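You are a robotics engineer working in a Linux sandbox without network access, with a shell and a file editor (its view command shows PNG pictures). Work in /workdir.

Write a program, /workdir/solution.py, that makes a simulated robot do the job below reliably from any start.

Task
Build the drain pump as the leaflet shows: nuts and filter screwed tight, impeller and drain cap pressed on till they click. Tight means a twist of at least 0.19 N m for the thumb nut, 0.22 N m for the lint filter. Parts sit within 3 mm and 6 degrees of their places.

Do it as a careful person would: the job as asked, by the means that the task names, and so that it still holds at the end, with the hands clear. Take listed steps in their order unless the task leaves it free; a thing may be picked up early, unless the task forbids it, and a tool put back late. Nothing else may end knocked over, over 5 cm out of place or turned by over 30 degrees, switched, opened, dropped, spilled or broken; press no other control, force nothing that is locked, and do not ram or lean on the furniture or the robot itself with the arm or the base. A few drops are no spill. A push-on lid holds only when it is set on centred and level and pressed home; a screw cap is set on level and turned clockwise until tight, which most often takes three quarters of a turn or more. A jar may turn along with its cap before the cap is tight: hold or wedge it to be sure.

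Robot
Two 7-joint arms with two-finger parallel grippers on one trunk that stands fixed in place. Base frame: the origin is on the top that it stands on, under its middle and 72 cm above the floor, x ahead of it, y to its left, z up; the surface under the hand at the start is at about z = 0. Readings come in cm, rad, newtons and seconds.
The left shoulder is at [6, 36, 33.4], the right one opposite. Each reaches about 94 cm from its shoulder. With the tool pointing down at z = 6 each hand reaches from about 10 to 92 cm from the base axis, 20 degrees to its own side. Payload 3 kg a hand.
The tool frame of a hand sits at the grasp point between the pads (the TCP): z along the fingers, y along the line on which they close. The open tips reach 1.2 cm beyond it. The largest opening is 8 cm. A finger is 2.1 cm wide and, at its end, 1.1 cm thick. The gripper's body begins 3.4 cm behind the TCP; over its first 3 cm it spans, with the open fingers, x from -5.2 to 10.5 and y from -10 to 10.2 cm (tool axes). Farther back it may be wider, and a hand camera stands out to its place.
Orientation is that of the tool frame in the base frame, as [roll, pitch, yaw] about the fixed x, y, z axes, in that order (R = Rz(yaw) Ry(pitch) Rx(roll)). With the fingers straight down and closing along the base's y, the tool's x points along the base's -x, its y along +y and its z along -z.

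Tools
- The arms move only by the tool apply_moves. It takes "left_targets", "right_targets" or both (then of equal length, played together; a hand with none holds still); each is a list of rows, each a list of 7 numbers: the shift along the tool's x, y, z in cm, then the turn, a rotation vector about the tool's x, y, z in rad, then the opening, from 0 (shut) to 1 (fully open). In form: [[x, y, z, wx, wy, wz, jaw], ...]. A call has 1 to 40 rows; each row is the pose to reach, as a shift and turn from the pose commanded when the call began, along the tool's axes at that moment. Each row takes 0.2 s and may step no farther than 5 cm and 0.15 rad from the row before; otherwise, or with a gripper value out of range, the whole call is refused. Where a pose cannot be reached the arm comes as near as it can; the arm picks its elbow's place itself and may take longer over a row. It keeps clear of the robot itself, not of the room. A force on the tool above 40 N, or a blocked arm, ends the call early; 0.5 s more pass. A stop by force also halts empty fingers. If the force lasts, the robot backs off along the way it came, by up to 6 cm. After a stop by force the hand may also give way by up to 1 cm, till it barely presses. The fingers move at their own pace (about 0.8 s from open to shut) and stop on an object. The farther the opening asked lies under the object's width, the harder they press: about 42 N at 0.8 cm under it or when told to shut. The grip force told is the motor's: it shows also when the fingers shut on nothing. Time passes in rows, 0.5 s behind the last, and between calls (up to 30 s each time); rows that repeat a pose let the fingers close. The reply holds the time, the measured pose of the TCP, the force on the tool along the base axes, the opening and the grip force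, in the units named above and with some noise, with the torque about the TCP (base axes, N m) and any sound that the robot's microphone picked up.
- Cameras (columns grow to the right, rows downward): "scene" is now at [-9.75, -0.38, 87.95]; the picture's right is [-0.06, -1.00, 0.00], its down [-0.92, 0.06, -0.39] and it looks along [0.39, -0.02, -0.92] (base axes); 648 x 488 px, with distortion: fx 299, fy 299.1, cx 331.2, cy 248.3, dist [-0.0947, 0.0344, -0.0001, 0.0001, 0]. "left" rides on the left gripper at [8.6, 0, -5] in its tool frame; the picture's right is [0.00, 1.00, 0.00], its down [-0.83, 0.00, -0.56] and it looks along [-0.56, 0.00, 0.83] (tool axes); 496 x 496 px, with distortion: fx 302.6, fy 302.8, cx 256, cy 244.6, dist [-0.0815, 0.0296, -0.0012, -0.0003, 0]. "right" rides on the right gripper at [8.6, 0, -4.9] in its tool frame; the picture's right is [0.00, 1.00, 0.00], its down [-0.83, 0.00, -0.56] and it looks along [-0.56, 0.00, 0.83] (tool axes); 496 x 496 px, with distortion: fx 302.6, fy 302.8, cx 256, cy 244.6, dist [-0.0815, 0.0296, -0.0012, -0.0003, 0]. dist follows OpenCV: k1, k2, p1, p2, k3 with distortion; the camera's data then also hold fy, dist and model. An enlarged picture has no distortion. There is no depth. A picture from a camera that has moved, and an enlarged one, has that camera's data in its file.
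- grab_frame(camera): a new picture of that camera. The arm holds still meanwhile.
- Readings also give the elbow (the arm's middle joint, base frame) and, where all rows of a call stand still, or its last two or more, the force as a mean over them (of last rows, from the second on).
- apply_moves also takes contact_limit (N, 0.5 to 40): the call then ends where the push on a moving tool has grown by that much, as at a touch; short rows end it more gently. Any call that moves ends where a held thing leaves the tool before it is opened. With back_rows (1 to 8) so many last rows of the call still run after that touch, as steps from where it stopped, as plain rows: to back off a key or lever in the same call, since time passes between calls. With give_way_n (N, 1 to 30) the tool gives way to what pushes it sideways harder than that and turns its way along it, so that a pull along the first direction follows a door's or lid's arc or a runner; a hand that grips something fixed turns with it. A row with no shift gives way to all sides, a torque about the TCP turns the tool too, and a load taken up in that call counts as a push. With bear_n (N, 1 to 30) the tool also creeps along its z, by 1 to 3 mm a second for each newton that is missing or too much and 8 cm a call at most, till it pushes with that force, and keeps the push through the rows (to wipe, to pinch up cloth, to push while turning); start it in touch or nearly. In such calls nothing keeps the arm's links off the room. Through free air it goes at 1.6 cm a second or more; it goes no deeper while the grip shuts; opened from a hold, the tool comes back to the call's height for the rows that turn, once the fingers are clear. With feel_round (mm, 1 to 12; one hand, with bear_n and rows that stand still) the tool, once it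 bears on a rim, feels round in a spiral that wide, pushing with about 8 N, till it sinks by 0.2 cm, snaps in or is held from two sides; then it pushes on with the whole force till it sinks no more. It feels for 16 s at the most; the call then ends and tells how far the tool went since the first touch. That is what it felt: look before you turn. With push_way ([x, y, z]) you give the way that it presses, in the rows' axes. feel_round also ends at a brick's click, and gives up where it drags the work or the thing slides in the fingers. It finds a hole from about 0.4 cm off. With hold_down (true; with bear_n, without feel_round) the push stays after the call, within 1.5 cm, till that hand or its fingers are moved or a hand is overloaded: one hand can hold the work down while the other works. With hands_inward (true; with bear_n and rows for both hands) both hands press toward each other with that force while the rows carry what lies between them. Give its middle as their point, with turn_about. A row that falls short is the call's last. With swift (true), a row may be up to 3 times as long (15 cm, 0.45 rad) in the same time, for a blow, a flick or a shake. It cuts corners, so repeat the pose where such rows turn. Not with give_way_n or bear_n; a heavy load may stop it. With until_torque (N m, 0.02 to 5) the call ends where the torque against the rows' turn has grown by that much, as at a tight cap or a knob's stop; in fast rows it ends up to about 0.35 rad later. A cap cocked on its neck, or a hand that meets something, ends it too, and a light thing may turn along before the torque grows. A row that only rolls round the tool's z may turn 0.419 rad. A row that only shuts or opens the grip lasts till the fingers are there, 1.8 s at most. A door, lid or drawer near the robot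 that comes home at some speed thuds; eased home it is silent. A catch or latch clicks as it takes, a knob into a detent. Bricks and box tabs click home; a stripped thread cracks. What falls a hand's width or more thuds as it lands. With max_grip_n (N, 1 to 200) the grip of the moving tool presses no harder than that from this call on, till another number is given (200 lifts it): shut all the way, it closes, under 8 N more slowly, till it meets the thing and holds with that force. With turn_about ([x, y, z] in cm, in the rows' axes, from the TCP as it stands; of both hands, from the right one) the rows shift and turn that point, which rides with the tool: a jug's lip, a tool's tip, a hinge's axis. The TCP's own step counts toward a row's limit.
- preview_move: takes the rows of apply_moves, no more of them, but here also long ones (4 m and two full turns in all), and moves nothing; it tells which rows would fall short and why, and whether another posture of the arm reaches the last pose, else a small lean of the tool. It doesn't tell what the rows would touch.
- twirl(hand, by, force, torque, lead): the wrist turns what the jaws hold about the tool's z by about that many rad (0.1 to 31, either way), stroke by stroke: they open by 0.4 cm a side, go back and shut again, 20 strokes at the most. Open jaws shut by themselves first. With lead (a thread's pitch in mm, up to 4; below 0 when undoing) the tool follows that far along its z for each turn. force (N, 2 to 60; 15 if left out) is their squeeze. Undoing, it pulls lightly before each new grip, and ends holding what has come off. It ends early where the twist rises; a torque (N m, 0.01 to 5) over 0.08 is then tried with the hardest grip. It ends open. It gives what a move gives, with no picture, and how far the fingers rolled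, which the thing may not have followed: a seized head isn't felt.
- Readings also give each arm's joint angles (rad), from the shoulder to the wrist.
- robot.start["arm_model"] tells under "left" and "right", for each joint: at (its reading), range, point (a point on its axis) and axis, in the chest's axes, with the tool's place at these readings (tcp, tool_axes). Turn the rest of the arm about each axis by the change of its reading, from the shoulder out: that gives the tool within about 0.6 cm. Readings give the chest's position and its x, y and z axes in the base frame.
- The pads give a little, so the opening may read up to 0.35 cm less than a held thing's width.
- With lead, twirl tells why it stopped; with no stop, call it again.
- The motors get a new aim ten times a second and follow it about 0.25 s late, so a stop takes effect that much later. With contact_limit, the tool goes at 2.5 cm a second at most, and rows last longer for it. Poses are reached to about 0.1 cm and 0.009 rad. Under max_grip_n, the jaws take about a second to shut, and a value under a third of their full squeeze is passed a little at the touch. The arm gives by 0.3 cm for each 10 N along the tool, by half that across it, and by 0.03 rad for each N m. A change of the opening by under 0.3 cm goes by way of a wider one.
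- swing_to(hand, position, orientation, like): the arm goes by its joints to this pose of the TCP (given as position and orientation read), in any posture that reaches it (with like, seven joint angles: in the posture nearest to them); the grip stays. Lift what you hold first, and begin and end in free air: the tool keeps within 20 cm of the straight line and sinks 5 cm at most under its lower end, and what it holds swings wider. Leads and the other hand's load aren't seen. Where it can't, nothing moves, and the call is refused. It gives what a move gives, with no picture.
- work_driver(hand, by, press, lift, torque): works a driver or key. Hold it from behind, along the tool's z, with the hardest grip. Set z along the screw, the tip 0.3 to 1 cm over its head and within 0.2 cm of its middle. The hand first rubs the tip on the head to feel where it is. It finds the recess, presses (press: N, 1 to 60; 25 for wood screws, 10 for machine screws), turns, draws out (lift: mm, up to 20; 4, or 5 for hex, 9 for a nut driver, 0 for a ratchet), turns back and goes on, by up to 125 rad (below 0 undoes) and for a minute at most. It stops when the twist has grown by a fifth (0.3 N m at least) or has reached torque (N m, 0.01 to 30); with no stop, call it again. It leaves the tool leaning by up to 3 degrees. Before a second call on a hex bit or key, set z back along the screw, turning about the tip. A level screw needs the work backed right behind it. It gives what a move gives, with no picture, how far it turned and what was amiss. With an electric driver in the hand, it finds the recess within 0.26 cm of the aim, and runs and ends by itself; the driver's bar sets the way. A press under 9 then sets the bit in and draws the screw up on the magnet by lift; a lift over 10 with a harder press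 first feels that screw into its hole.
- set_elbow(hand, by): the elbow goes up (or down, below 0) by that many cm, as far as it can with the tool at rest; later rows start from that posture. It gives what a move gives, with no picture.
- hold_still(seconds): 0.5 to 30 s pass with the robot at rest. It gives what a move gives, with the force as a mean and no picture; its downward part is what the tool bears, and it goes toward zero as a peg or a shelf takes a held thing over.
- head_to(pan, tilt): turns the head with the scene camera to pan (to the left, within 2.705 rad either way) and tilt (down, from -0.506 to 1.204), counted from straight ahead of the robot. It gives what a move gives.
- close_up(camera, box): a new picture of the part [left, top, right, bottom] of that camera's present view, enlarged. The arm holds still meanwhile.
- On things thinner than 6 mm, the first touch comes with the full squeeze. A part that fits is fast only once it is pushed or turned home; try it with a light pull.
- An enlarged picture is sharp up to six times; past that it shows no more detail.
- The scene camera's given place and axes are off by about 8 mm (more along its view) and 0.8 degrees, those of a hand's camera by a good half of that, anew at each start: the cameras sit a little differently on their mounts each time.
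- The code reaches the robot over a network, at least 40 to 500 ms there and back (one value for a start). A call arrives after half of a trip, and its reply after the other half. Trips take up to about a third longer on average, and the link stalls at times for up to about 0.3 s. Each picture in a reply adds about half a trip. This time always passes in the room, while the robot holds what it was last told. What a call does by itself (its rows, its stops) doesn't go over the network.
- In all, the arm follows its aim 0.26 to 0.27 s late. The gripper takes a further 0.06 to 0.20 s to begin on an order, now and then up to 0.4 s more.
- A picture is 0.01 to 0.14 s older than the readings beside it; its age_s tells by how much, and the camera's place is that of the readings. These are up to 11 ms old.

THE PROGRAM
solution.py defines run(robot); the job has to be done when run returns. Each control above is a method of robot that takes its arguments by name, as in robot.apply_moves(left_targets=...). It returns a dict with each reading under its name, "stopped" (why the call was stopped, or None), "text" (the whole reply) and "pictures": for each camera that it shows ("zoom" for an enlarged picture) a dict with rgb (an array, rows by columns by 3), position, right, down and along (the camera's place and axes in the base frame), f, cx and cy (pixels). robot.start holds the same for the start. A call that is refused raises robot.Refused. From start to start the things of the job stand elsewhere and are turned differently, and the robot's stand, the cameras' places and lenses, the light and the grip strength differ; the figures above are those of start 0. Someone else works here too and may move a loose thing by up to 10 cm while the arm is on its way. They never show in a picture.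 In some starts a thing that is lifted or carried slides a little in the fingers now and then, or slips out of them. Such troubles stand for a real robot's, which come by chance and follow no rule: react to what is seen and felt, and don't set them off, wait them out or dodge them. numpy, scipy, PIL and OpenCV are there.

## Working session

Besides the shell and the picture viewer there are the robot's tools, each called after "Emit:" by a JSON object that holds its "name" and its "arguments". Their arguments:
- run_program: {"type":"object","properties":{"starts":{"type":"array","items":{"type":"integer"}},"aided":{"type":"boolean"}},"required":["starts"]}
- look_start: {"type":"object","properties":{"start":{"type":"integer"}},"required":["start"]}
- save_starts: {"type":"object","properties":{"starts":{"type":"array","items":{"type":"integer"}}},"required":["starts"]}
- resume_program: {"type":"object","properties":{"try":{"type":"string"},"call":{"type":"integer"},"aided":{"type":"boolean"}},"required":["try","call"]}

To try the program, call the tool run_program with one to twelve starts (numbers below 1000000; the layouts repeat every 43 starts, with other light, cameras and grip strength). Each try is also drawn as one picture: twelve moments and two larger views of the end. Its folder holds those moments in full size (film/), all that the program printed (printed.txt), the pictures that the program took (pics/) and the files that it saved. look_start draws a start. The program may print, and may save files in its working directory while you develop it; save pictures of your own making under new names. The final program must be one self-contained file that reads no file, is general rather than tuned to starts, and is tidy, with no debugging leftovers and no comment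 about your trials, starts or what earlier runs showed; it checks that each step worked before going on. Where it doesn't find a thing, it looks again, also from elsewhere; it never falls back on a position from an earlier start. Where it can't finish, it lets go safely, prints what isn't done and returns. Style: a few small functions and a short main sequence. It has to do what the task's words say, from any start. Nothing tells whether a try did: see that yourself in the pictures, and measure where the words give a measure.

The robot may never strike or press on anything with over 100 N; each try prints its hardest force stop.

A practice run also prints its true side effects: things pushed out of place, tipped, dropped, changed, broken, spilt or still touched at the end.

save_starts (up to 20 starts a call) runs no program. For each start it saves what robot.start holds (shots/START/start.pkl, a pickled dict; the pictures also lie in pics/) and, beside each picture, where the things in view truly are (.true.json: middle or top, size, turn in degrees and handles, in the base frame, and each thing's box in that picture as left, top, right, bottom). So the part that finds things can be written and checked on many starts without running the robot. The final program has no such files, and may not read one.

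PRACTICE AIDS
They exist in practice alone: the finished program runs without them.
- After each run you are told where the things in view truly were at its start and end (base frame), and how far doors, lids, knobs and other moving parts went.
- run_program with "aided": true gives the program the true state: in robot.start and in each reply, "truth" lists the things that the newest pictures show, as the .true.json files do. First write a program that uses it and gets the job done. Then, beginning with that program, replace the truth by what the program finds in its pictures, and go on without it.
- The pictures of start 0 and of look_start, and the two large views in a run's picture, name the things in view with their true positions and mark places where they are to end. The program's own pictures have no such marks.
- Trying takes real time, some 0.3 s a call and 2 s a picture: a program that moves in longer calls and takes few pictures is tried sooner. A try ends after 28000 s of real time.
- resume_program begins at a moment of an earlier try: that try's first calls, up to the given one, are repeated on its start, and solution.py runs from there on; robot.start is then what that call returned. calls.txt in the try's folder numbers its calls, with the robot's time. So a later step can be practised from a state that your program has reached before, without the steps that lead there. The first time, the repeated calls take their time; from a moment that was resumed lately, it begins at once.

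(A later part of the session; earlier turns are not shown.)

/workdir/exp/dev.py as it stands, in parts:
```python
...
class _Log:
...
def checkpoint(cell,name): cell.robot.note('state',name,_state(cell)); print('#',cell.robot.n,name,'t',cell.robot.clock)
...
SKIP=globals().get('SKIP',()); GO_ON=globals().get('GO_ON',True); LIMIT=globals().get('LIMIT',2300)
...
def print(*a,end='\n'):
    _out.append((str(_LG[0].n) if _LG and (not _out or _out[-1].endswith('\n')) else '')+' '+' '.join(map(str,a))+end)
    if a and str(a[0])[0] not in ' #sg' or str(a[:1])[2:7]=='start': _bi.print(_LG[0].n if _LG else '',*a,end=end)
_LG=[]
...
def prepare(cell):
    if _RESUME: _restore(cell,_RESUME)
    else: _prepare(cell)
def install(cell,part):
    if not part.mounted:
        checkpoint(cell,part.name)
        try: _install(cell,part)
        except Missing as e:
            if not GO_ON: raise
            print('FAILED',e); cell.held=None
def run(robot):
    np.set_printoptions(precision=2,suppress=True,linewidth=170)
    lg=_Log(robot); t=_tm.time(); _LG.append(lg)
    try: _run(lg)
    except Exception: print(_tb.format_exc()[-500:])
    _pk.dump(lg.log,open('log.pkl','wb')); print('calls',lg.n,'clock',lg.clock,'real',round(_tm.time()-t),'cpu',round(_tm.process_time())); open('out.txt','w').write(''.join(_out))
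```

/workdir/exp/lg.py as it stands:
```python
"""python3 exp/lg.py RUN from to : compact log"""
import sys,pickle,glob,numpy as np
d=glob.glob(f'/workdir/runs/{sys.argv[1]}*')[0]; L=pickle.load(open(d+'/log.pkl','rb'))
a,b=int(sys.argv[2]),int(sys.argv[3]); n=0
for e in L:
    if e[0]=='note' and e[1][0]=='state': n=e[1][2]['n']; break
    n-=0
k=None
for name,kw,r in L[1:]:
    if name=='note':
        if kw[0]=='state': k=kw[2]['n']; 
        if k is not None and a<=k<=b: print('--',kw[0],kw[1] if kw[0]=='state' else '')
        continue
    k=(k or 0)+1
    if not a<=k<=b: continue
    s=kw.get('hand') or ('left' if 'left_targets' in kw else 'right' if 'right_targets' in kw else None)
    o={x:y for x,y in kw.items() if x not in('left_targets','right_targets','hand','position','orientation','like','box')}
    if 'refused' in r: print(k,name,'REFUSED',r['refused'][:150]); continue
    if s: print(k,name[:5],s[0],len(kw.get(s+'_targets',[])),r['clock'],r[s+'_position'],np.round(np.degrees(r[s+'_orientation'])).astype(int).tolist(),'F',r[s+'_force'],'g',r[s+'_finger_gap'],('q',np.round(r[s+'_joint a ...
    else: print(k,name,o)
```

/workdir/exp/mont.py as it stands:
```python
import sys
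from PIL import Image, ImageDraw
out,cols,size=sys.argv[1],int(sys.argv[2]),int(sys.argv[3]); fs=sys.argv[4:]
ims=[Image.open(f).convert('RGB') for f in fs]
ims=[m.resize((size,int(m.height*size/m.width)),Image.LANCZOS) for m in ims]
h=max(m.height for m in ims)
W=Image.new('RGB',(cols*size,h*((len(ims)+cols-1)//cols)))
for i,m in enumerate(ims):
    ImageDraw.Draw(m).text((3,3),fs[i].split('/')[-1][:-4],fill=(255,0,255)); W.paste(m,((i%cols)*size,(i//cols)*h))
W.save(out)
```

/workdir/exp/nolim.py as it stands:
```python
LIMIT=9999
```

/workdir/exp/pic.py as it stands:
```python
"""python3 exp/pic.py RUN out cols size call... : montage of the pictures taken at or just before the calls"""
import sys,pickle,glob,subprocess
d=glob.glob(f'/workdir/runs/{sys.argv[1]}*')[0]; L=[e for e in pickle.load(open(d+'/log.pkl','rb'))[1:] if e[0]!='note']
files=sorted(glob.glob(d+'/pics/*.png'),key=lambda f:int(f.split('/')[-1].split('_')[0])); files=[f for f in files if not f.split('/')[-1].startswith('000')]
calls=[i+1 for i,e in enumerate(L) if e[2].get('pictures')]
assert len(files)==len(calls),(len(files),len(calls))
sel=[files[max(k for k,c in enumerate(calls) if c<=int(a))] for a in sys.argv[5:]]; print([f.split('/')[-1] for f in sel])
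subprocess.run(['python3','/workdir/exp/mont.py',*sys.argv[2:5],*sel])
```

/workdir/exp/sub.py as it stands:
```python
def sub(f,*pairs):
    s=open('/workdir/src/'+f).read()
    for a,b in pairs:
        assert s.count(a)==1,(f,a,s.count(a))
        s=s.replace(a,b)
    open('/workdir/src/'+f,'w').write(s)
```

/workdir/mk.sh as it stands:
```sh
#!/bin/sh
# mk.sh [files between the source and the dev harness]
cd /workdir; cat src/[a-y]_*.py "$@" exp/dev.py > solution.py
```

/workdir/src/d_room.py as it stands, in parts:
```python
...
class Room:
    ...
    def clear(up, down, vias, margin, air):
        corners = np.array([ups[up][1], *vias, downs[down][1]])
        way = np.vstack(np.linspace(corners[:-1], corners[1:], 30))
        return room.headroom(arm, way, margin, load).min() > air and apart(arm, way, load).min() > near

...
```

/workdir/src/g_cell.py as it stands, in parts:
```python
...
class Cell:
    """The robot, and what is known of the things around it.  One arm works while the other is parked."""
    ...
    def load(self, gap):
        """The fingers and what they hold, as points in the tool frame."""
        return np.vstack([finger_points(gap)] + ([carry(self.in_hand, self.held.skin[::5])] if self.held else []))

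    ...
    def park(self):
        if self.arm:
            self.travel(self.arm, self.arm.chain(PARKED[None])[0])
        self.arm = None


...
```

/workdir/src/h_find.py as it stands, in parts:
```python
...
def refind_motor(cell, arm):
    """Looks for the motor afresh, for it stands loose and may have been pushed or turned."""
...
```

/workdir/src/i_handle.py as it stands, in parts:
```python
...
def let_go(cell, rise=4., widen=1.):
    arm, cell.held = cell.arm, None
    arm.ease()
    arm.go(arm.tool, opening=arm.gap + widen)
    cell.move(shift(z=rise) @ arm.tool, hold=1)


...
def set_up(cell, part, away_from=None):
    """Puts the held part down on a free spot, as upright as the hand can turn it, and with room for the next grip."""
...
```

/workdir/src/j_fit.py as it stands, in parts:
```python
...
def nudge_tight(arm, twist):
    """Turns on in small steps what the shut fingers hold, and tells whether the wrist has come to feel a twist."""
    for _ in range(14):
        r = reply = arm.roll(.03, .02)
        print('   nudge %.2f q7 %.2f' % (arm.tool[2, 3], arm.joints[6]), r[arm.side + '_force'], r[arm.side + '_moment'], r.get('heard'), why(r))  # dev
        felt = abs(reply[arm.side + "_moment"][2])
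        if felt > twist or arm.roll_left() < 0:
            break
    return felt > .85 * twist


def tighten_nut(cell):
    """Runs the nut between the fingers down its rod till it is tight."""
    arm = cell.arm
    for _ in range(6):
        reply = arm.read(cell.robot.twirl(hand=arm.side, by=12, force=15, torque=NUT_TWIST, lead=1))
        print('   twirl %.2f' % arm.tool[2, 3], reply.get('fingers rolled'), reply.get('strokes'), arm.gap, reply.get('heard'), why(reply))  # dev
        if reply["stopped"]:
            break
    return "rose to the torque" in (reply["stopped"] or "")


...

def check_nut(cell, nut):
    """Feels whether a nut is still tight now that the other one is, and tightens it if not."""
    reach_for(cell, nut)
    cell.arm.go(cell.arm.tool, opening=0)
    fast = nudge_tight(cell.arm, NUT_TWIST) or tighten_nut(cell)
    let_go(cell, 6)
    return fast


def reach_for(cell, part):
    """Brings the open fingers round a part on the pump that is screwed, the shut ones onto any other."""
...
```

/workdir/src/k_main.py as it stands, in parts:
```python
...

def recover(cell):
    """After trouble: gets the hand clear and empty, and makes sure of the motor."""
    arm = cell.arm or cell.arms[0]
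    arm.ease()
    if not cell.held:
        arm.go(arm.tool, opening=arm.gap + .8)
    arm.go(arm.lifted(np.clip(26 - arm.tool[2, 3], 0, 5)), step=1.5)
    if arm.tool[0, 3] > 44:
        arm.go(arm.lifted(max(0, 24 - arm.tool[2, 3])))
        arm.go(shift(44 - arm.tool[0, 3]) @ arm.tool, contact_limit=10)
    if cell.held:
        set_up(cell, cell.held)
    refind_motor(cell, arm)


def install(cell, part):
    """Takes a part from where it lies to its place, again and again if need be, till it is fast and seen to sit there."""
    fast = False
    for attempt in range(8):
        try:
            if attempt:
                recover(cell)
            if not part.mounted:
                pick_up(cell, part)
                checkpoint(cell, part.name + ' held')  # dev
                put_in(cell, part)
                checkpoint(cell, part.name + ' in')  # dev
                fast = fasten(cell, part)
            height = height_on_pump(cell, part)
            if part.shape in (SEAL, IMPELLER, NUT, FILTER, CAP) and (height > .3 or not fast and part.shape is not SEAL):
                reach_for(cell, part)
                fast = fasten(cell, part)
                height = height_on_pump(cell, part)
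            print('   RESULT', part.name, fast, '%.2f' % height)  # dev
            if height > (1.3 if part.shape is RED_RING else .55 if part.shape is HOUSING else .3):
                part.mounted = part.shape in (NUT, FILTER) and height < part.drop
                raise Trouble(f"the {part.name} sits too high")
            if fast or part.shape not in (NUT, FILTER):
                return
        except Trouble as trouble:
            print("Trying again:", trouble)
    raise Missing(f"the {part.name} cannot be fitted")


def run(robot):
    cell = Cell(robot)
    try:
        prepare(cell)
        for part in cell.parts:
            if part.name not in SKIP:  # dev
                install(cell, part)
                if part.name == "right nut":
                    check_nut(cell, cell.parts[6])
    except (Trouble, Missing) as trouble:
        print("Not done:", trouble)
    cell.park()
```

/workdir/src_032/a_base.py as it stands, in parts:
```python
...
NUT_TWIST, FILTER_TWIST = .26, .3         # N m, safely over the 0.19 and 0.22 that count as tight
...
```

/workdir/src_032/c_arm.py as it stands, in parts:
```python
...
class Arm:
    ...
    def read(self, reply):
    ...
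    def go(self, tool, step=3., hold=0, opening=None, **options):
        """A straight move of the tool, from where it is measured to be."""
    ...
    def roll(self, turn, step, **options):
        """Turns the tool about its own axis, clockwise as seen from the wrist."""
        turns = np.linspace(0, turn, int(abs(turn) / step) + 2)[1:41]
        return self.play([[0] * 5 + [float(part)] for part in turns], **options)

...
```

```bash
cd /workdir; cat > /tmp/e1.py <<'EOF'
exec(open('/workdir/exp/sub.py').read())
sub('j_fit.py',
('''    for _ in range(14):
        r = reply = arm.roll(.03, .02)
''','''    felt = 0
    for _ in range(14):
        r = reply = arm.roll(.03, .02)
'''),
('''felt = abs(reply[arm.side + "_moment"][2])''','''felt = max(felt, abs(reply[arm.side + "_moment"][2]))'''),
('''    """Runs the nut between the fingers down its rod till it is tight."""
    arm = cell.arm
''','''    """Runs the nut between the fingers down its rod till it is tight.  One that is taken anew is tried first."""
    arm = cell.arm
    if arm.opening:
        arm.go(arm.tool, opening=0)
        if nudge_tight(arm, NUT_TWIST):
            return True
'''),
('''def check_nut(cell, nut):
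    """Feels whether a nut is still tight now that the other one is, and tightens it if not."""
    reach_for(cell, nut)
    cell.arm.go(cell.arm.tool, opening=0)
    fast = nudge_tight(cell.arm, NUT_TWIST) or tighten_nut(cell)
    let_go(cell, 6)
    return fast


''',''))
sub('k_main.py',
('''        except Trouble as trouble:
            print("Trying again:", trouble)''','''        except (Trouble, cell.robot.Refused) as trouble:
            print("Trying again:", trouble)'''),
('''def run(robot):
    cell = Cell(robot)
    try:
        prepare(cell)
        for part in cell.parts:
            if part.name not in SKIP:  # dev
                install(cell, part)
                if part.name == "right nut":
                    check_nut(cell, cell.parts[6])
    except (Trouble, Missing) as trouble:
        print("Not done:", trouble)
    cell.park()
''','''def withdraw(cell):
    """Puts down what the hand may still hold, and takes the arm away from the work."""
    for attempt in range(3):
        try:
            if attempt or cell.held:
                get_clear(cell)
            return cell.park()
        except (Trouble, cell.robot.Refused) as trouble:
            print("Cannot withdraw:", trouble)


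def run(robot):
    cell = Cell(robot)
    steps = cell.parts[:8] + cell.parts[6:7] + cell.parts[8:]      # the first nut is tried again after the second
    try:
        prepare(cell)
        while steps:
            install(cell, steps[0])
            del steps[0]
        print("The pump is built.")
    except (Trouble, Missing, robot.Refused) as trouble:
        print(f"Stopped: {trouble}.  Not done:", ", ".join(dict.fromkeys(part.name for part in steps)))
    withdraw(cell)
'''),
('''def recover(cell):
    """After trouble: gets the hand clear and empty, and makes sure of the motor."""''','''def get_clear(cell):
    """After trouble: gets the hand away from what it was at, and empty."""'''),
('''        set_up(cell, cell.held)
    refind_motor(cell, arm)
''','''        set_up(cell, cell.held)
'''),
('''                recover(cell)
''','''                get_clear(cell)
                refind_motor(cell, cell.arm or cell.arms[0])
'''))
sub('../exp/dev.py',
('''    if not part.mounted:
        checkpoint(cell,part.name)''','''    if part.name not in SKIP and (not part.mounted or part.name=='left nut' and not cell.parts[8].mounted) and part.name not in _BAD:
        checkpoint(cell,part.name)'''),
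("print('FAILED',e); cell.held=None","print('FAILED',e); cell.held=None; _BAD.append(part.name)"),
("_LG=[]\n","_LG=[]; _BAD=[]\n"),
("lg=_Log(robot); t=_tm.time(); _LG.append(lg)","lg=_Log(robot); t=_tm.time(); _LG.append(lg); _BAD.clear()"))
EOF
python3 /tmp/e1.py; cat src/k_main.py; cat exp/sub.py
```

```text
# ---------------------------------------------------------------- the job

def get_clear(cell):
    """After trouble: gets the hand away from what it was at, and empty."""
    arm = cell.arm or cell.arms[0]
    arm.ease()
    if not cell.held:
        arm.go(arm.tool, opening=arm.gap + .8)
    arm.go(arm.lifted(np.clip(26 - arm.tool[2, 3], 0, 5)), step=1.5)
    if arm.tool[0, 3] > 44:
        arm.go(arm.lifted(max(0, 24 - arm.tool[2, 3])))
        arm.go(shift(44 - arm.tool[0, 3]) @ arm.tool, contact_limit=10)
    if cell.held:
        set_up(cell, cell.held)


def install(cell, part):
    """Takes a part from where it lies to its place, again and again if need be, till it is fast and seen to sit there."""
    fast = False
    for attempt in range(8):
        try:
            if attempt:
                get_clear(cell)
                refind_motor(cell, cell.arm or cell.arms[0])
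            if not part.mounted:
                pick_up(cell, part)
                checkpoint(cell, part.name + ' held')  # dev
                put_in(cell, part)
                checkpoint(cell, part.name + ' in')  # dev
                fast = fasten(cell, part)
            height = height_on_pump(cell, part)
            if part.shape in (SEAL, IMPELLER, NUT, FILTER, CAP) and (height > .3 or not fast and part.shape is not SEAL):
                reach_for(cell, part)
                fast = fasten(cell, part)
                height = height_on_pump(cell, part)
            print('   RESULT', part.name, fast, '%.2f' % height)  # dev
            if height > (1.3 if part.shape is RED_RING else .55 if part.shape is HOUSING else .3):
                part.mounted = part.shape in (NUT, FILTER) and height < part.drop
                raise Trouble(f"the {part.name} sits too high")
            if fast or part.shape not in (NUT, FILTER):
                return
        except (Trouble, cell.robot.Refused) as trouble:
            print("Trying again:", trouble)
    raise Missing(f"the {part.name} cannot be fitted")


def withdraw(cell):
    """Puts down what the hand may still hold, and takes the arm away from the work."""
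    for attempt in range(3):
        try:
            if attempt or cell.held:
                get_clear(cell)
            return cell.park()
        except (Trouble, cell.robot.Refused) as trouble:
            print("Cannot withdraw:", trouble)


def run(robot):
    cell = Cell(robot)
    steps = cell.parts[:8] + cell.parts[6:7] + cell.parts[8:]      # the first nut is tried again after the second
    try:
        prepare(cell)
        while steps:
            install(cell, steps[0])
            del steps[0]
        print("The pump is built.")
    except (Trouble, Missing, robot.Refused) as trouble:
        print(f"Stopped: {trouble}.  Not done:", ", ".join(dict.fromkeys(part.name for part in steps)))
    withdraw(cell)
def sub(f,*pairs):
    s=open('/workdir/src/'+f).read()
    for a,b in pairs:
        assert s.count(a)==1,(f,a,s.count(a))
        s=s.replace(a,b)
    open('/workdir/src/'+f,'w').write(s)
```

```bash
cd /workdir; export OMP_NUM_THREADS=1; ./mk.sh exp/nolim.py; timeout 400 python3 exp/fk2.py 1 2>&1 | cut -c1-160 | tail; grep -E "RESULT|built|Stopped" /tmp/fk/out1.txt; ./mk.sh; rm -rf src_033; cp -r src src_033
```

```text
layout 1
395 The pump is built.
401 calls 401 clock 459.72169045300586 real 76 cpu 76
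  relays ['[ 44.  -34.    0.9] 0 -0.15', '[36.   -4.    1.82] 0 -0.15']
73    RESULT rotor True 0.00
98    RESULT bearing True 0.00
124    RESULT shaft seal True 0.00
178    RESULT impeller False 0.00
205    RESULT red seal True 0.00
229    RESULT housing True 0.00
255    RESULT left nut True 0.00
280    RESULT right nut True 0.00
294    RESULT left nut True 0.00
336    RESULT green seal True 0.00
370    RESULT filter True 0.00
395    RESULT drain cap True 0.00
395 The pump is built.
```

Emit:
{"name": "run_program", "arguments": {"starts": [136,139,141,142,143,145,146,147]}}

```text
start 136: the program ran to its end; ended at 1653 s after 618 calls; force stops 0; side effects: none; picture: runs/033_start136/film.png
truly, at the start (base frame, cm): magnet rotor middle [15.4, -15.1, 4.5], turned 59.0 degrees; brass bearing middle [16.3, 10.0, 1.8], turned 73.0 degrees; shaft seal middle [16.9, -0.9, 1.5], turned 173.0 degrees; red housing seal middle [28.5, 18.5, 2.0], turned -90.0 degrees; pump housing middle [31.3, -23.4, 5.1], turned -115.0 degrees; green filter seal middle [35.9, 22.0, 2.0], turned -90.0 degrees; thumb nut middle [13.1, 2.8, 1.2], turned 88.0 degrees; thumb nut middle [28.8, -37.1, 1.2], turned -28.0 degrees; impeller middle [19.9, 20.6, 2.0], turned -170.0 degrees; lint filter middle [21.4, -36.8, 3.6], turned -70.0 degrees; drain cap middle [35.3, -9.1, 2.0], turned 23.0 degrees; pump leaflet middle [55.7, -0.2, 13.3], turned -93.0 degrees; pump motor middle [26.7, -3.0, 8.7], turned -90.0 degrees
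truly, at the end (base frame, cm): red housing seal middle [25.4, -3.1, 7.4], turned 16.0 degrees; pump housing middle [25.6, -3.0, 11.6], turned -92.0 degrees; green filter seal middle [25.4, -3.0, 15.3], turned -23.0 degrees; thumb nut middle [25.3, -7.6, 16.3], turned 111.0 degrees; thumb nut middle [25.4, 1.6, 16.3], turned -108.0 degrees; lint filter middle [25.4, -3.0, 15.5], turned -106.0 degrees; drain cap middle [22.0, -6.2, 11.9], turned -143.0 degrees
truly, parts that move: door lever turns from 0 (shut) to 40 (open) degrees: -0 at the start, -0 to -0 on the way, -0 at the end
181 Trying again: the impeller has slid between the fingers
613 The pump is built.
618 calls 618 clock 1653.2 real 2925 cpu 394

start 139: the program ran to its end; ended at 2315 s after 707 calls; force stops 0; side effects: none; picture: runs/033_start139/film.png
truly, at the start (base frame, cm): magnet rotor middle [43.2, 16.5, 3.5], turned -95.0 degrees; brass bearing middle [44.2, -2.9, 1.8], turned -81.0 degrees; shaft seal middle [34.9, -3.6, 1.5], turned -171.0 degrees; red housing seal middle [33.5, 3.5, 2.0], turned -90.0 degrees; pump housing middle [38.0, -36.8, 5.1], turned 86.0 degrees; green filter seal middle [40.9, 7.0, 2.0], turned -90.0 degrees; thumb nut middle [19.1, -28.8, 1.2], turned 130.0 degrees; impeller middle [17.8, -2.6, 1.0], turned -180.0 degrees; drain cap middle [40.3, -50.4, 1.0], turned 51.0 degrees; pump leaflet middle [59.3, -24.5, 13.3], turned -88.0 degrees; pump motor middle [31.7, -18.0, 8.7], turned -90.0 degrees; blue work board middle [32.5, -18.0, 1.0], turned -90.0 degrees
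truly, at the end (base frame, cm): magnet rotor middle [30.2, -18.1, 6.7], turned -132.0 degrees; brass bearing middle [30.2, -18.1, 7.4], turned -153.0 degrees; shaft seal middle [30.2, -18.1, 8.7], turned -130.0 degrees; red housing seal middle [30.1, -18.1, 7.4], turned -150.0 degrees; pump housing middle [30.4, -18.1, 11.6], turned -91.0 degrees; green filter seal middle [30.1, -18.2, 15.3], turned 147.0 degrees; thumb nut middle [30.1, -22.7, 16.3], turned 28.0 degrees; thumb nut middle [30.2, -13.5, 16.3], turned 57.0 degrees; lint filter middle [16.2, -43.4, 3.6], turned 111.0 degrees; drain cap middle [40.3, -50.4, 1.0], turned 51.0 degrees; pump motor middle [31.4, -18.1, 8.7], turned -91.0 degrees; blue work board middle [32.5, -18.0, 1.0], turned -90.0 degrees; pump leaflet middle [59.3, -24.5, 13.3], turned -88.0 degrees
truly, parts that move: door lever turns from 0 (shut) to 40 (open) degrees: -0 at the start, -0 to -0 on the way, -0 at the end
300 Trying again: the housing slipped out of the fingers
354 Trying again: the left arm falls short
370 Trying again: the left arm falls short
382 Trying again: the left arm falls short
672 Trying again: there is no room for the fingers at the filter
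684 Trying again: there is no room for the fingers at the filter
694 Trying again: there is no room for the fingers at the filter
706 Trying again: there is no room for the fingers at the filter
707 ions)
           ~~~~~~~~~^^^^^^^^^^^^^^^^^^^^^^^^^^^^^^^^^^^^^^^^^^
  File "solution.py", line 345, in play
    return self.read(self.robot.apply_moves(**{self.side + "_targets": [[*row, self.opening / 8] for row in rows]}, **options))
                     ~~~~~~~~~~~~~~~~~~~~~~^^^^^^^^^^^^^^^^^^^^^^^^^^^^^^^^^^^^^^^^^^^^^^^^^^^^^^^^^^^^^^^^^^^^^^^^^^^^^^^^^^^
  File "solution.py", line 1652, in call
    if s.clock>LIMIT: raise TimeoutError
                      ^^^^^^^^^^^^^^^^^^
TimeoutError

707 calls 707 clock 2314.8 real 3876 cpu 1048

start 141: the program ran to its end; ended at 2254 s after 812 calls; force stops 1, the hardest at 40 N; side effects: none; picture: runs/033_start141/film.png
truly, at the start (base frame, cm): magnet rotor middle [18.2, 8.9, 3.5], turned -33.0 degrees; brass bearing middle [18.4, 32.4, 1.4], turned 87.0 degrees; shaft seal middle [54.5, 35.3, 0.5], turned -102.0 degrees; red housing seal middle [33.5, 33.5, 2.0], turned -90.0 degrees; pump housing middle [37.8, -5.5, 5.1], turned 139.0 degrees; green filter seal middle [40.9, 37.0, 2.0], turned -90.0 degrees; thumb nut middle [25.5, -6.5, 2.2], turned 46.0 degrees; thumb nut middle [18.8, 14.8, 1.2], turned -5.0 degrees; impeller middle [27.9, 41.1, 2.0], turned 63.0 degrees; lint filter middle [39.7, -17.7, 4.6], turned 78.0 degrees; drain cap middle [15.8, -11.1, 1.0], turned 3.0 degrees; pump leaflet middle [60.4, 6.3, 13.3], turned -93.0 degrees; pump motor middle [31.7, 12.0, 8.7], turned -90.0 degrees; blue work board middle [32.5, 12.0, 1.0], turned -90.0 degrees
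truly, at the end (base frame, cm): brass bearing middle [18.4, 32.4, 1.4], turned 87.0 degrees; shaft seal middle [30.4, 12.0, 7.6], turned -89.0 degrees; red housing seal middle [30.4, 11.9, 7.4], turned -138.0 degrees; pump housing middle [30.6, 11.9, 11.7], turned -90.0 degrees; green filter seal middle [30.4, 11.9, 15.3], turned 32.0 degrees; thumb nut middle [30.4, 7.4, 16.3], turned -141.0 degrees; thumb nut middle [30.3, 16.6, 16.3], turned -129.0 degrees; lint filter middle [30.4, 12.0, 15.5], turned 102.0 degrees; drain cap middle [27.1, 8.7, 11.9], turned 156.0 degrees
91 Trying again: the right arm finds no way there
105 Trying again: the right arm falls short
115 Trying again: the right arm finds no way there
129 Trying again: the right arm falls short
138 Trying again: the right arm finds no way there
151 Trying again: the right arm falls short
161 Trying again: the right arm finds no way there
172 Trying again: the right arm falls short
172 FAILED the bearing cannot be fitted
222 Trying again: the shaft seal is not on the pump
364 FAILED the shaft seal is nowhere to be seen
629 Trying again: the green seal slipped out of the fingers
806 The pump is built.
812 calls 812 clock 2253.7 real 3078 cpu 362

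start 142: the program ran to its end; ended at 2133 s after 785 calls; force stops 0; side effects: none; picture: runs/033_start142/film.png
truly, at the start (base frame, cm): magnet rotor middle [17.0, 23.3, 3.5], turned 74.0 degrees; brass bearing middle [33.0, 34.1, 1.0], turned 70.0 degrees; shaft seal middle [16.4, -16.0, 0.5], turned -50.0 degrees; red housing seal middle [33.5, 23.5, 2.0], turned -90.0 degrees; pump housing middle [38.2, -14.0, 5.1], turned -90.0 degrees; green filter seal middle [40.9, 27.0, 2.0], turned -90.0 degrees; thumb nut middle [17.8, 16.6, 1.2], turned -44.0 degrees; thumb nut middle [19.1, -6.0, 1.2], turned 47.0 degrees; impeller middle [27.5, -10.8, 2.0], turned 134.0 degrees; lint filter middle [15.1, 3.7, 2.8], turned 100.0 degrees; drain cap middle [15.6, -21.7, 1.0], turned 69.0 degrees; pump leaflet middle [60.8, -7.2, 13.3], turned -90.0 degrees; pump motor middle [31.7, 2.0, 8.7], turned -90.0 degrees
truly, at the end (base frame, cm): red housing seal middle [30.1, 1.7, 7.4], turned 157.0 degrees; pump housing middle [30.3, 1.7, 11.6], turned -90.0 degrees; thumb nut middle [30.0, 6.4, 16.3], turned -149.0 degrees; thumb nut middle [30.1, -2.8, 16.3], turned 55.0 degrees; lint filter middle [30.0, 1.7, 15.5], turned 87.0 degrees; drain cap middle [26.8, -1.6, 11.9], turned -101.0 degrees
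truly, parts that move: door lever turns from 0 (shut) to 40 (open) degrees: -0 at the start, -0 to -0 on the way, -0 at the end
62 Trying again: the right arm falls short
75 Trying again: the right arm falls short
341 Trying again: the red seal slipped out of the fingers
614 Trying again: stopped in row 2 (left hand): the arm was blocked (hand on something outside); the commanded pose is now the measured one
629 Trying again: stopped in row 2 (left hand): the arm was blocked (hand on something outside); the commanded pose is now the measured one
644 Trying again: stopped in row 2 (left hand): the arm was blocked (hand on something outside); the commanded pose is now the measured one
780 The pump is built.
785 calls 785 clock 2132.9 real 3497 cpu 619

start 143: the program ran to its end; ended at 1651 s after 604 calls; force stops 0; side effects: none; picture: runs/033_start143/film.png
truly, at the start (base frame, cm): magnet rotor middle [28.4, 30.7, 4.5], turned -47.0 degrees; brass bearing middle [18.4, -1.5, 0.8], turned 79.0 degrees; shaft seal middle [45.5, 2.4, 1.1], turned 28.0 degrees; red housing seal middle [33.5, 23.5, 2.0], turned -90.0 degrees; pump housing middle [38.2, -14.0, 5.1], turned -90.0 degrees; green filter seal middle [40.9, 27.0, 2.0], turned -90.0 degrees; thumb nut middle [37.8, -24.6, 2.2], turned -57.0 degrees; thumb nut middle [20.1, 7.4, 2.2], turned 100.0 degrees; impeller middle [21.9, 15.8, 2.0], turned -166.0 degrees; lint filter middle [20.7, -31.7, 3.6], turned 140.0 degrees; drain cap middle [43.3, -26.0, 2.0], turned -90.0 degrees; pump leaflet middle [61.3, -4.4, 13.3], turned -90.0 degrees
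truly, at the end (base frame, cm): red housing seal middle [30.1, 2.0, 7.4], turned -137.0 degrees; pump housing middle [30.3, 2.0, 11.6], turned -88.0 degrees; green filter seal middle [30.1, 2.1, 15.3], turned -147.0 degrees; thumb nut middle [30.3, -2.6, 16.3], turned 5.0 degrees; thumb nut middle [30.0, 6.6, 16.3], turned 9.0 degrees; lint filter middle [30.0, 2.0, 15.5], turned 115.0 degrees; drain cap middle [26.8, -1.4, 11.9], turned -89.0 degrees
truly, parts that move: door lever turns from 0 (shut) to 40 (open) degrees: -0 at the start, -0 to -0 on the way, -0 at the end
272 Trying again: the housing is not where it was just seen
599 The pump is built.
604 calls 604 clock 1651.1 real 3194 cpu 323

start 145: the program ran to its end; ended at 2303 s after 714 calls; force stops 0; side effects: none; picture: runs/033_start145/film.png
truly, at the start (base frame, cm): magnet rotor middle [23.0, 18.9, 4.5], turned 114.0 degrees; brass bearing middle [15.3, 25.5, 0.8], turned 109.0 degrees; shaft seal middle [30.0, -1.3, 1.5], turned 174.0 degrees; red housing seal middle [33.5, 33.5, 2.0], turned -90.0 degrees; pump housing middle [38.2, -4.0, 5.1], turned -90.0 degrees; green filter seal middle [40.9, 37.0, 2.0], turned -90.0 degrees; thumb nut middle [44.3, 9.6, 2.2], turned -22.0 degrees; thumb nut middle [16.4, 6.4, 1.2], turned 13.0 degrees; impeller middle [21.3, 12.6, 2.0], turned -37.0 degrees; lint filter middle [28.3, -9.8, 4.6], turned 10.0 degrees; drain cap middle [41.1, -14.1, 2.0], turned -75.0 degrees; pump leaflet middle [60.3, 20.1, 13.3], turned -92.0 degrees
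truly, at the end (base frame, cm): pump housing middle [50.9, -28.1, 4.1], turned -89.0 degrees; green filter seal middle [30.5, 12.0, 7.8], turned 1.0 degrees; thumb nut middle [30.4, 7.4, 16.3], turned -13.0 degrees; thumb nut middle [30.4, 16.6, 16.3], turned -7.0 degrees; impeller middle [30.5, 12.0, 10.1], turned 32.0 degrees; lint filter middle [28.3, -9.8, 4.6], turned 10.0 degrees; drain cap middle [41.1, -14.1, 2.0], turned -76.0 degrees
299 Trying again: the housing slipped out of the fingers
442 FAILED the housing is nowhere to be seen
594 Trying again: the green seal is not on the pump
714 ke=posture.tolist(),
                      ~~~~~~~~~~~~~~~~~~~^^^^^^^^^^^^^^^^^^^^^^^^^^^^^^^^^^^^^^^^^^^^^^^^^^^^^^^^^^^^^^^^^^^^^^
                                          orientation=Rotation.from_matrix(goal[:3, :3]).as_euler("xyz").tolist()))
                                          ^^^^^^^^^^^^^^^^^^^^^^^^^^^^^^^^^^^^^^^^^^^^^^^^^^^^^^^^^^^^^^^^^^^^^^^^
  File "solution.py", line 1652, in call
    if s.clock>LIMIT: raise TimeoutError
                      ^^^^^^^^^^^^^^^^^^
TimeoutError

714 calls 714 clock 2302.8 real 4283 cpu 2008

start 146: the program ran to its end; ended at 1845 s after 681 calls; force stops 0; side effects: none; picture: runs/033_start146/film.png
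truly, at the start (base frame, cm): magnet rotor middle [48.0, 31.5, 3.5], turned -177.0 degrees; brass bearing middle [22.3, 12.8, 1.8], turned 137.0 degrees; shaft seal middle [13.8, -15.8, 0.5], turned 160.0 degrees; red housing seal middle [33.5, 23.5, 2.0], turned -90.0 degrees; pump housing middle [38.3, -14.0, 5.1], turned -90.0 degrees; green filter seal middle [40.9, 27.0, 2.0], turned -90.0 degrees; thumb nut middle [15.2, -7.1, 1.2], turned -87.0 degrees; thumb nut middle [13.4, -12.6, 1.3], turned 60.0 degrees; impeller middle [41.4, 19.6, 2.0], turned -178.0 degrees; lint filter middle [36.7, -25.5, 4.6], turned -115.0 degrees; drain cap middle [44.6, -4.7, 2.0], turned -115.0 degrees; pump leaflet middle [59.3, -4.4, 13.3], turned -88.0 degrees; pump motor middle [31.7, 2.0, 8.7], turned -90.0 degrees; blue work board middle [32.5, 2.0, 1.0], turned -90.0 degrees
truly, at the end (base frame, cm): magnet rotor middle [29.9, 2.5, 6.7], turned -79.0 degrees; red housing seal middle [29.9, 2.5, 7.4], turned -48.0 degrees; pump housing middle [30.1, 2.5, 11.7], turned -95.0 degrees; green filter seal middle [29.9, 2.4, 15.3], turned -29.0 degrees; thumb nut middle [30.3, 7.1, 16.3], turned -154.0 degrees; thumb nut middle [29.5, -2.1, 16.3], turned 123.0 degrees; impeller middle [29.9, 2.5, 10.1], turned -153.0 degrees; lint filter middle [29.9, 2.5, 15.5], turned -124.0 degrees; drain cap middle [26.3, -0.5, 11.9], turned 69.0 degrees
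truly, parts that move: door lever turns from 0 (shut) to 40 (open) degrees: -0 at the start, -0 to -0 on the way, -0 at the end
97 Trying again: the bearing is not where it was just seen
676 The pump is built.
681 calls 681 clock 1845.0 real 3226 cpu 353

start 147: the program ran to its end; ended at 1633 s after 626 calls; force stops 0; side effects: none; picture: runs/033_start147/film.png
truly, at the start (base frame, cm): magnet rotor middle [16.8, 11.8, 3.5], turned 125.0 degrees; brass bearing middle [41.3, -7.0, 1.8], turned -110.0 degrees; shaft seal middle [20.6, -0.3, 1.5], turned -166.0 degrees; red housing seal middle [33.5, 23.5, 2.0], turned -90.0 degrees; pump housing middle [31.3, -20.8, 5.1], turned -102.0 degrees; green filter seal middle [40.9, 27.0, 2.0], turned -90.0 degrees; thumb nut middle [17.0, -17.9, 1.2], turned 66.0 degrees; thumb nut middle [21.0, 10.9, 2.2], turned -88.0 degrees; impeller middle [18.2, 6.0, 1.5], turned 93.0 degrees; lint filter middle [16.7, -10.5, 3.6], turned 85.0 degrees; drain cap middle [42.0, 5.4, 2.0], turned -108.0 degrees; pump leaflet middle [58.1, 2.4, 13.3], turned -87.0 degrees; pump motor middle [31.7, 2.0, 8.7], turned -90.0 degrees; blue work board middle [32.5, 2.0, 1.0], turned -90.0 degrees
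truly, at the end (base frame, cm): red housing seal middle [30.2, 1.9, 7.4], turned -151.0 degrees; pump housing middle [30.5, 2.0, 11.6], turned -92.0 degrees; green filter seal middle [30.2, 2.1, 15.3], turned -25.0 degrees; thumb nut middle [30.4, 6.6, 16.3], turned 32.0 degrees; thumb nut middle [30.1, -2.6, 16.3], turned -109.0 degrees; lint filter middle [30.2, 2.1, 15.5], turned 84.0 degrees; drain cap middle [26.8, -1.1, 11.9], turned 80.0 degrees
truly, parts that move: door lever turns from 0 (shut) to 40 (open) degrees: -0 at the start, -0 to -0 on the way, -0 at the end
155 Trying again: the impeller is not where it was just seen
620 The pump is built.
626 calls 626 clock 1632.6 real 2799 cpu 423
```

```bash
cd /workdir; sed -n 1,400p runs/033_start141/out.txt | awk '$1>=58 && $1<=135' | cut -c1-170; python3 exp/lg.py 033_start141 72 106 | cut -c1-260
```

```text
58    far 0.69 [18.19  8.93  3.49] 0
61    near 0.72 0.72 [18.19  8.93  3.49] 0 right final -130
68    gap 0.69 0.74 False
69 # 69 rotor held t 168.7
73    held 0.88 [-0.01  0.   -0.06] [ 0.09  0.59 -0.  ]
74    motor 0.65 [0.01 0.12 0.  ] -0.35  
76    held 0.79 [-0.   -0.   -0.02] [-0.15  0.35  0.  ]
77    motor 0.68 [0.01 0.12 0.  ] -0.34  
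79    down 3.76 [0.05 0.14 5.97] t0.2
80    felt 1.26 [0.06 0.04 3.47] t1.2 
80 # 80 rotor in t 206.2
85    motor 0.66 [0.04 0.1  0.  ] -0.46  sits 0.73 [-0.01 -0.03  2.26] t0.7
85    RESULT rotor True 0.06
85 # 85 bearing t 210.8
89    far 0.80 [18.4  32.44  1.35] 90
91 Trying again: the right arm finds no way there
96    refind 0.66 [30.53 11.99  1.  ] -0.34
100    far 0.79 [18.4  32.46  1.29] 90
104    near 0.83 0.86 [18.43 32.44  1.37] 90 right cross 177
105 Trying again: the right arm falls short
110    refind 0.65 [30.51 11.98  1.  ] -0.34
113    far 0.82 [18.41 32.44  1.34] 90
115 Trying again: the right arm finds no way there
120    refind 0.65 [30.5  11.95  1.  ] -0.31
124    far 0.78 [18.42 32.45  1.32] 90
128    near 0.85 0.90 [18.44 32.44  1.36] 90 right cross 177
129 Trying again: the right arm falls short
134    refind 0.65 [30.52 11.98  1.  ] -0.26
72 apply r 2 174.2 [30.5, 11.95, 24.96] [180, 0, -102] F [0.4, -0.5, -0.5] g 0.69   
73 close_up {'camera': 'right'}
74 close_up {'camera': 'right'}
75 apply r 6 180.7 [30.45, 12.07, 16.18] [180, 0, -102] F [0.6, -0.1, -0.4] g 0.69  {'contact_limit': 8} 
76 close_up {'camera': 'right'}
77 close_up {'camera': 'right'}
78 apply r 2 184.2 [30.53, 12.04, 14.86] [180, 1, -102] F [0.1, 0.1, -0.4] g 0.69  {'contact_limit': 8} 
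79 apply r 13 186.2 [30.51, 12.02, 14.14] [180, 1, -102] F [-0.2, -0.1, -0.5] g 0.69  {'contact_limit': 4}  as was asked; the commanded pose now lies on the row's line, as far along as the tool got
80 apply r 3 206.2 [30.49, 11.78, 11.64] [180, 2, -101] F [-0.1, -3.9, 5.1] g 0.69  {'bear_n': 5, 'push_way': [0.01799902801574628, -0.0015923949136805431, 0.9998367363069468], 'feel_round': 3} 
-- state rotor in
81 apply r 1 207.4 [30.49, 11.78, 11.65] [180, 2, -101] F [-0.4, 0.6, 2.8] g 0.69   
82 apply r 1 209.0 [30.5, 11.79, 11.63] [180, 2, -101] F [-0.2, 0.6, 1.9] g 2.97   
83 apply r 4 210.8 [30.38, 11.87, 17.44] [180, 2, -101] F [-0.4, -0.5, 0.7] g 2.97   
84 close_up {'camera': 'right'}
85 close_up {'camera': 'right'}
-- state bearing
86 apply r 2 218.6 [30.53, 11.91, 21.25] [180, 2, -101] F [-0.7, -0.3, -0.2] g 2.97   
87 swing r 0 221.2 [21.14, 29.71, 20.96] [-180, 15, -45] F [0.1, -0.6, 1.2] g 2.97   
88 apply r 3 222.9 [21.03, 29.62, 15.94] [-180, 15, -45] F [-0.3, 0.3, -0.8] g 2.97   
89 close_up {'camera': 'right'}
90 apply r 1 233.9 [21.02, 29.63, 15.96] [-180, 15, -45] F [0.3, 0.6, -0.5] g 3.97   
91 swing_to REFUSED it found no way there; nothing moved
92 apply r 1 235.9 [21.02, 29.63, 15.96] [-180, 15, -45] F [0.1, -0.4, 0.3] g 4.79   
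93 apply r 4 237.7 [20.96, 29.67, 21.0] [-180, 15, -45] F [0.5, 0.0, 0.0] g 4.79   
94 swing r 0 242.3 [30.52, 11.95, 33.99] [180, 0, 75] F [-0.9, -0.1, -0.1] g 4.79   
95 apply r 2 243.7 [30.42, 12.03, 34.04] [180, 0, 75] F [0.6, -0.1, 0.3] g 4.79   
96 close_up {'camera': 'right'}
97 swing r 0 252.7 [30.17, 24.71, 25.38] [164, 11, -54] F [-0.4, -0.5, -0.5] g 4.79   
98 swing r 0 256.8 [28.03, 32.4, 12.86] [-180, -40, -180] F [-0.4, 1.1, 0.0] g 4.79   
99 apply r 2 258.2 [28.05, 32.4, 12.85] [-180, -40, -180] F [0.7, 0.8, -0.1] g 4.79   
100 close_up {'camera': 'right'}
101 apply r 1 270.1 [28.02, 32.48, 12.77] [-180, -40, -180] F [0.1, 0.2, 0.3] g 3.96   
102 swing r 0 271.8 [18.41, 32.44, 5.73] [-180, -38, 177] F [0.0, 0.8, 0.7] g 3.96   
103 apply r 2 273.2 [18.44, 32.53, 5.64] [-180, -38, 177] F [-0.7, -0.8, -0.4] g 3.96   
104 close_up {'camera': 'right'}
105 apply r 2 275.4 [18.44, 32.53, 5.65] [-180, -38, 177] F [-0.2, -0.7, -0.1] g 3.96  {'contact_limit': 8} 
106 apply r 1 276.8 [18.44, 32.53, 5.62] [-180, -38, 177] F [0.2, 2.3, -0.7] g 4.79   
```

```bash
cd /workdir; python3 - <<'EOF'
import pickle,numpy as np
L=pickle.load(open('runs/033_start141/log.pkl','rb'))
calls=[e for e in L if e[0] not in('note',)]
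for i in (90,91,102,103,105,106,107):
    n,kw,r=calls[i]; print(i,n,{k:np.round(v,2).tolist() for k,v in kw.items() if k!='hand'}); print('   ',r.get('refused') or r['text'][:900]); 
EOF
python3 exp/pic.py 033_start141 /tmp/m.png 3 400 89 100 104; ls runs/033_start141/film
```

```text
90 apply_moves {'right_targets': [[-0.0, -0.0, 0.0, -0.0, 0.0, -0.0, 0.5]]}
    clock: 233.9
left_position: [-26.17, 67.92, 20.26]
left_orientation: [3.138, 0.007, -0.782]
left_force: [-0.3, 0.2, 0.2]
left_mean force: [-0.03, -0.03, -0.19]
left_moment: [0.03, 0.0, 0.03]
left_finger_gap: 8.01
left_grip_force: 0.1
left_joint angles: [-2.278, -0.079, -0.084, 2.538, -0.016, 0.674, 0.01]
left_elbow: [1.59, 39.72, 65.5]
right_position: [21.02, 29.63, 15.96]
right_orientation: [-3.141, 0.262, -0.784]
right_force: [0.3, 0.6, -0.5]
right_mean force: [-0.27, 0.1, 0.05]
right_moment: [-0.02, 0.0, -0.03]
right_finger_gap: 3.97
right_grip_force: 0.0
right_joint angles: [1.168, 0.532, 0.159, 1.831, 0.239, 0.668, -1.239]
right_elbow: [14.03, -14.34, 56.49]
right joints allow a turn about the tool's z of: [3.491, -3.142]
chest position: [-0.01, -0.01, 33.39]
chest axes: [[1.0, 0.0, 0.0], [0.0, 1.0, 0.0], [0.0, 0.0, 1.0]]
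head pan, tilt: [0.0, 1.168]
91 swing_to {'position': [18.17, 32.45, 5.75], 'like': [0.92, 0.94, 0.51, 1.52, -0.13, 0.85, -1.74], 'orientation': [3.14, 0.32, -0.05]}
    it found no way there; nothing moved
102 swing_to {'position': [18.41, 32.46, 5.69], 'like': [1.07, 0.97, 0.25, 1.37, 0.5, 1.08, 0.99], 'orientation': [3.14, -0.67, 3.09]}
    clock: 271.8
left_position: [-26.19, 67.92, 20.27]
left_orientation: [3.138, 0.007, -0.782]
left_force: [0.0, -0.2, 0.2]
left_moment: [0.0, -0.01, -0.01]
left_finger_gap: 8.01
left_grip_force: 0.0
left_joint angles: [-2.278, -0.079, -0.084, 2.538, -0.016, 0.674, 0.01]
left_elbow: [1.92, 39.72, 65.4]
right_position: [18.41, 32.44, 5.73]
right_orientation: [-3.14, -0.67, 3.089]
right_force: [0.0, 0.8, 0.7]
right_moment: [0.0, -0.01, -0.01]
right_finger_gap: 3.96
right_grip_force: 0.1
right_joint angles: [1.07, 0.967, 0.244, 1.37, 0.499, 1.087, 0.986]
right_elbow: [18.8, -8.31, 44.9]
chest position: [-0.01, -0.01, 33.39]
chest axes: [[1.0, 0.0, 0.0], [0.0, 1.0, 0.0], [0.0, 0.0, 1.0]]
head pan, tilt: [0.0, 1.168]
103 apply_moves {'right_targets': [[-0.02, 0.02, 0.03, -0.0, 0.0, -0.0, 0.5], [-0.02, 0.02, 0.03, -0.0, 0.0, -0.0, 0.5]]}
    clock: 273.2
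left_position: [-26.17, 67.92, 20.27]
left_orientation: [3.138, 0.007, -0.782]
left_force: [0.2, -0.2, -0.3]
left_moment: [0.01, -0.02, -0.02]
left_finger_gap: 8.01
left_grip_force: 0.1
left_joint angles: [-2.276, -0.079, -0.084, 2.538, -0.016, 0.674, 0.01]
left_elbow: [1.86, 39.62, 65.46]
right_position: [18.44, 32.53, 5.64]
right_orientation: [-3.14, -0.67, 3.089]
right_force: [-0.7, -0.8, -0.4]
right_moment: [-0.01, -0.02, 0.0]
right_finger_gap: 3.96
right_grip_force: 0.0
right_joint angles: [1.072, 0.972, 0.243, 1.361, 0.499, 1.089, 0.988]
right_elbow: [18.66, -8.39, 44.71]
right joints allow a turn about the tool's z of: [0.0, -0.349]
chest position: [-0.01, -0.01, 33.39]
chest axes: [[1.0, 0.0, 0.0], [0.0, 1.0, 0.0], [0.0, 0.0, 1.0]]
head pan, tilt: [0.0, 1.168]
105 apply_moves {'right_targets': [[-0.96, -0.05, 1.21, -0.0, 0.0, -0.0, 0.5], [-1.91, -0.09, 2.41, -0.0, 0.0, -0.0, 0.5]], 'contact_limit': 8}
    clock: 275.4
left_position: [-26.17, 67.92, 20.27]
left_orientation: [3.138, 0.007, -0.782]
left_force: [-0.3, -0.2, 0.4]
left_moment: [0.01, -0.01, 0.03]
left_finger_gap: 8.01
left_grip_force: 0.0
left_joint angles: [-2.276, -0.079, -0.084, 2.538, -0.016, 0.674, 0.01]
left_elbow: [1.86, 39.62, 65.46]
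right_position: [18.44, 32.53, 5.65]
right_orientation: [-3.14, -0.67, 3.089]
right_force: [-0.2, -0.7, -0.1]
right_moment: [0.03, 0.02, -0.01]
right_finger_gap: 3.96
right_grip_force: 0.1
right_joint angles: [1.072, 0.972, 0.243, 1.363, 0.499, 1.089, 0.988]
right_elbow: [18.66, -8.39, 44.71]
right hand out of reach, approached as far as the arm can: row 1 (row 1: the arm would meet the robot's body; short by 1.5 cm and 0.0 rad)
right joints allow a turn about the tool's z of: [0.0, 0.0]
chest position: [-0.01, -0.01, 33.39]
chest axes: [[1.0, 0.0, 0.0], [0.0, 1.0, 0.0], [0.0, 0.0, 1.0]]
he
106 apply_moves {'right_targets': [[-0.0, 0.0, 0.0, 0.0, -0.0, -0.0, 0.6]]}
    clock: 276.8
left_position: [-26.17, 67.92, 20.27]
left_orientation: [3.138, 0.007, -0.782]
left_force: [0.1, 0.0, -0.1]
left_mean force: [-0.17, -0.18, 0.17]
left_moment: [-0.05, 0.01, 0.0]
left_finger_gap: 8.01
left_grip_force: 0.1
left_joint angles: [-2.276, -0.079, -0.084, 2.538, -0.016, 0.674, 0.01]
left_elbow: [1.86, 39.62, 65.46]
right_position: [18.44, 32.53, 5.62]
right_orientation: [-3.14, -0.67, 3.089]
right_force: [0.2, 2.3, -0.7]
right_mean force: [-0.04, 0.51, -0.26]
right_moment: [-0.01, 0.01, 0.01]
right_finger_gap: 4.79
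right_grip_force: 0.0
right_joint angles: [1.072, 0.972, 0.243, 1.361, 0.497, 1.089, 0.988]
right_elbow: [18.66, -8.39, 44.71]
right joints allow a turn about the tool's z of: [0.0, 0.0]
chest position: [-0.01, -0.01, 33.39]
chest axes: [[1.0, 0.0, 0.0], [0.0, 1.0, 0.0], [0.0, 0.0, 1.0]]
head pan, tilt: [0.0, 1.168]
107 apply_moves {'right_targets': [[0.78, -0.0, -0.98, 0.0, -0.0, -0.0, 0.6], [1.55, -0.0, -1.96, 0.0, -0.0, -0.0, 0.6], [2.33, -0.0, -2.94, 0.0, -0.0, -0.0, 0.6], [3.1, -0.01, -3.92, 0.0, -0.0, -0.0, 0.6]]}
    clock: 278.7
left_position: [-26.17, 67.92, 20.26]
left_orientation: [3.138, 0.007, -0.782]
left_force: [0.3, 0.0, -0.5]
left_moment: [-0.02, 0.03, 0.02]
left_finger_gap: 8.01
left_grip_force: 0.0
left_joint angles: [-2.276, -0.079, -0.084, 2.538, -0.016, 0.674, 0.01]
left_elbow: [1.86, 39.62, 65.46]
right_position: [18.41, 32.6, 10.59]
right_orientation: [-3.138, -0.67, 3.089]
right_force: [-0.4, -0.2, 0.4]
right_moment: [-0.02, 0.0, -0.01]
right_finger_gap: 4.79
right_grip_force: 0.1
right_joint angles: [1.061, 0.88, 0.251, 1.396, 0.496, 1.138, 1.023]
right_elbow: [18.41, -9.09, 47.39]
right joints allow a turn about the tool's z of: [0.698, -0.349]
chest position: [-0.01, -0.01, 33.39]
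chest axes: [[1.0, 0.0, 0.0], [0.0, 1.0, 0.0], [0.0, 0.0, 1.0]]
head pan, tilt: [0.0, 1.168]
['113_zoom.png', '126_zoom.png', '131_zoom.png']
00_0s.png
01_46s.png
02_88s.png
03_173s.png
04_309s.png
05_494s.png
06_682s.png
07_950s.png
08_1171s.png
09_1543s.png
10_1839s.png
11_2254s.png
```

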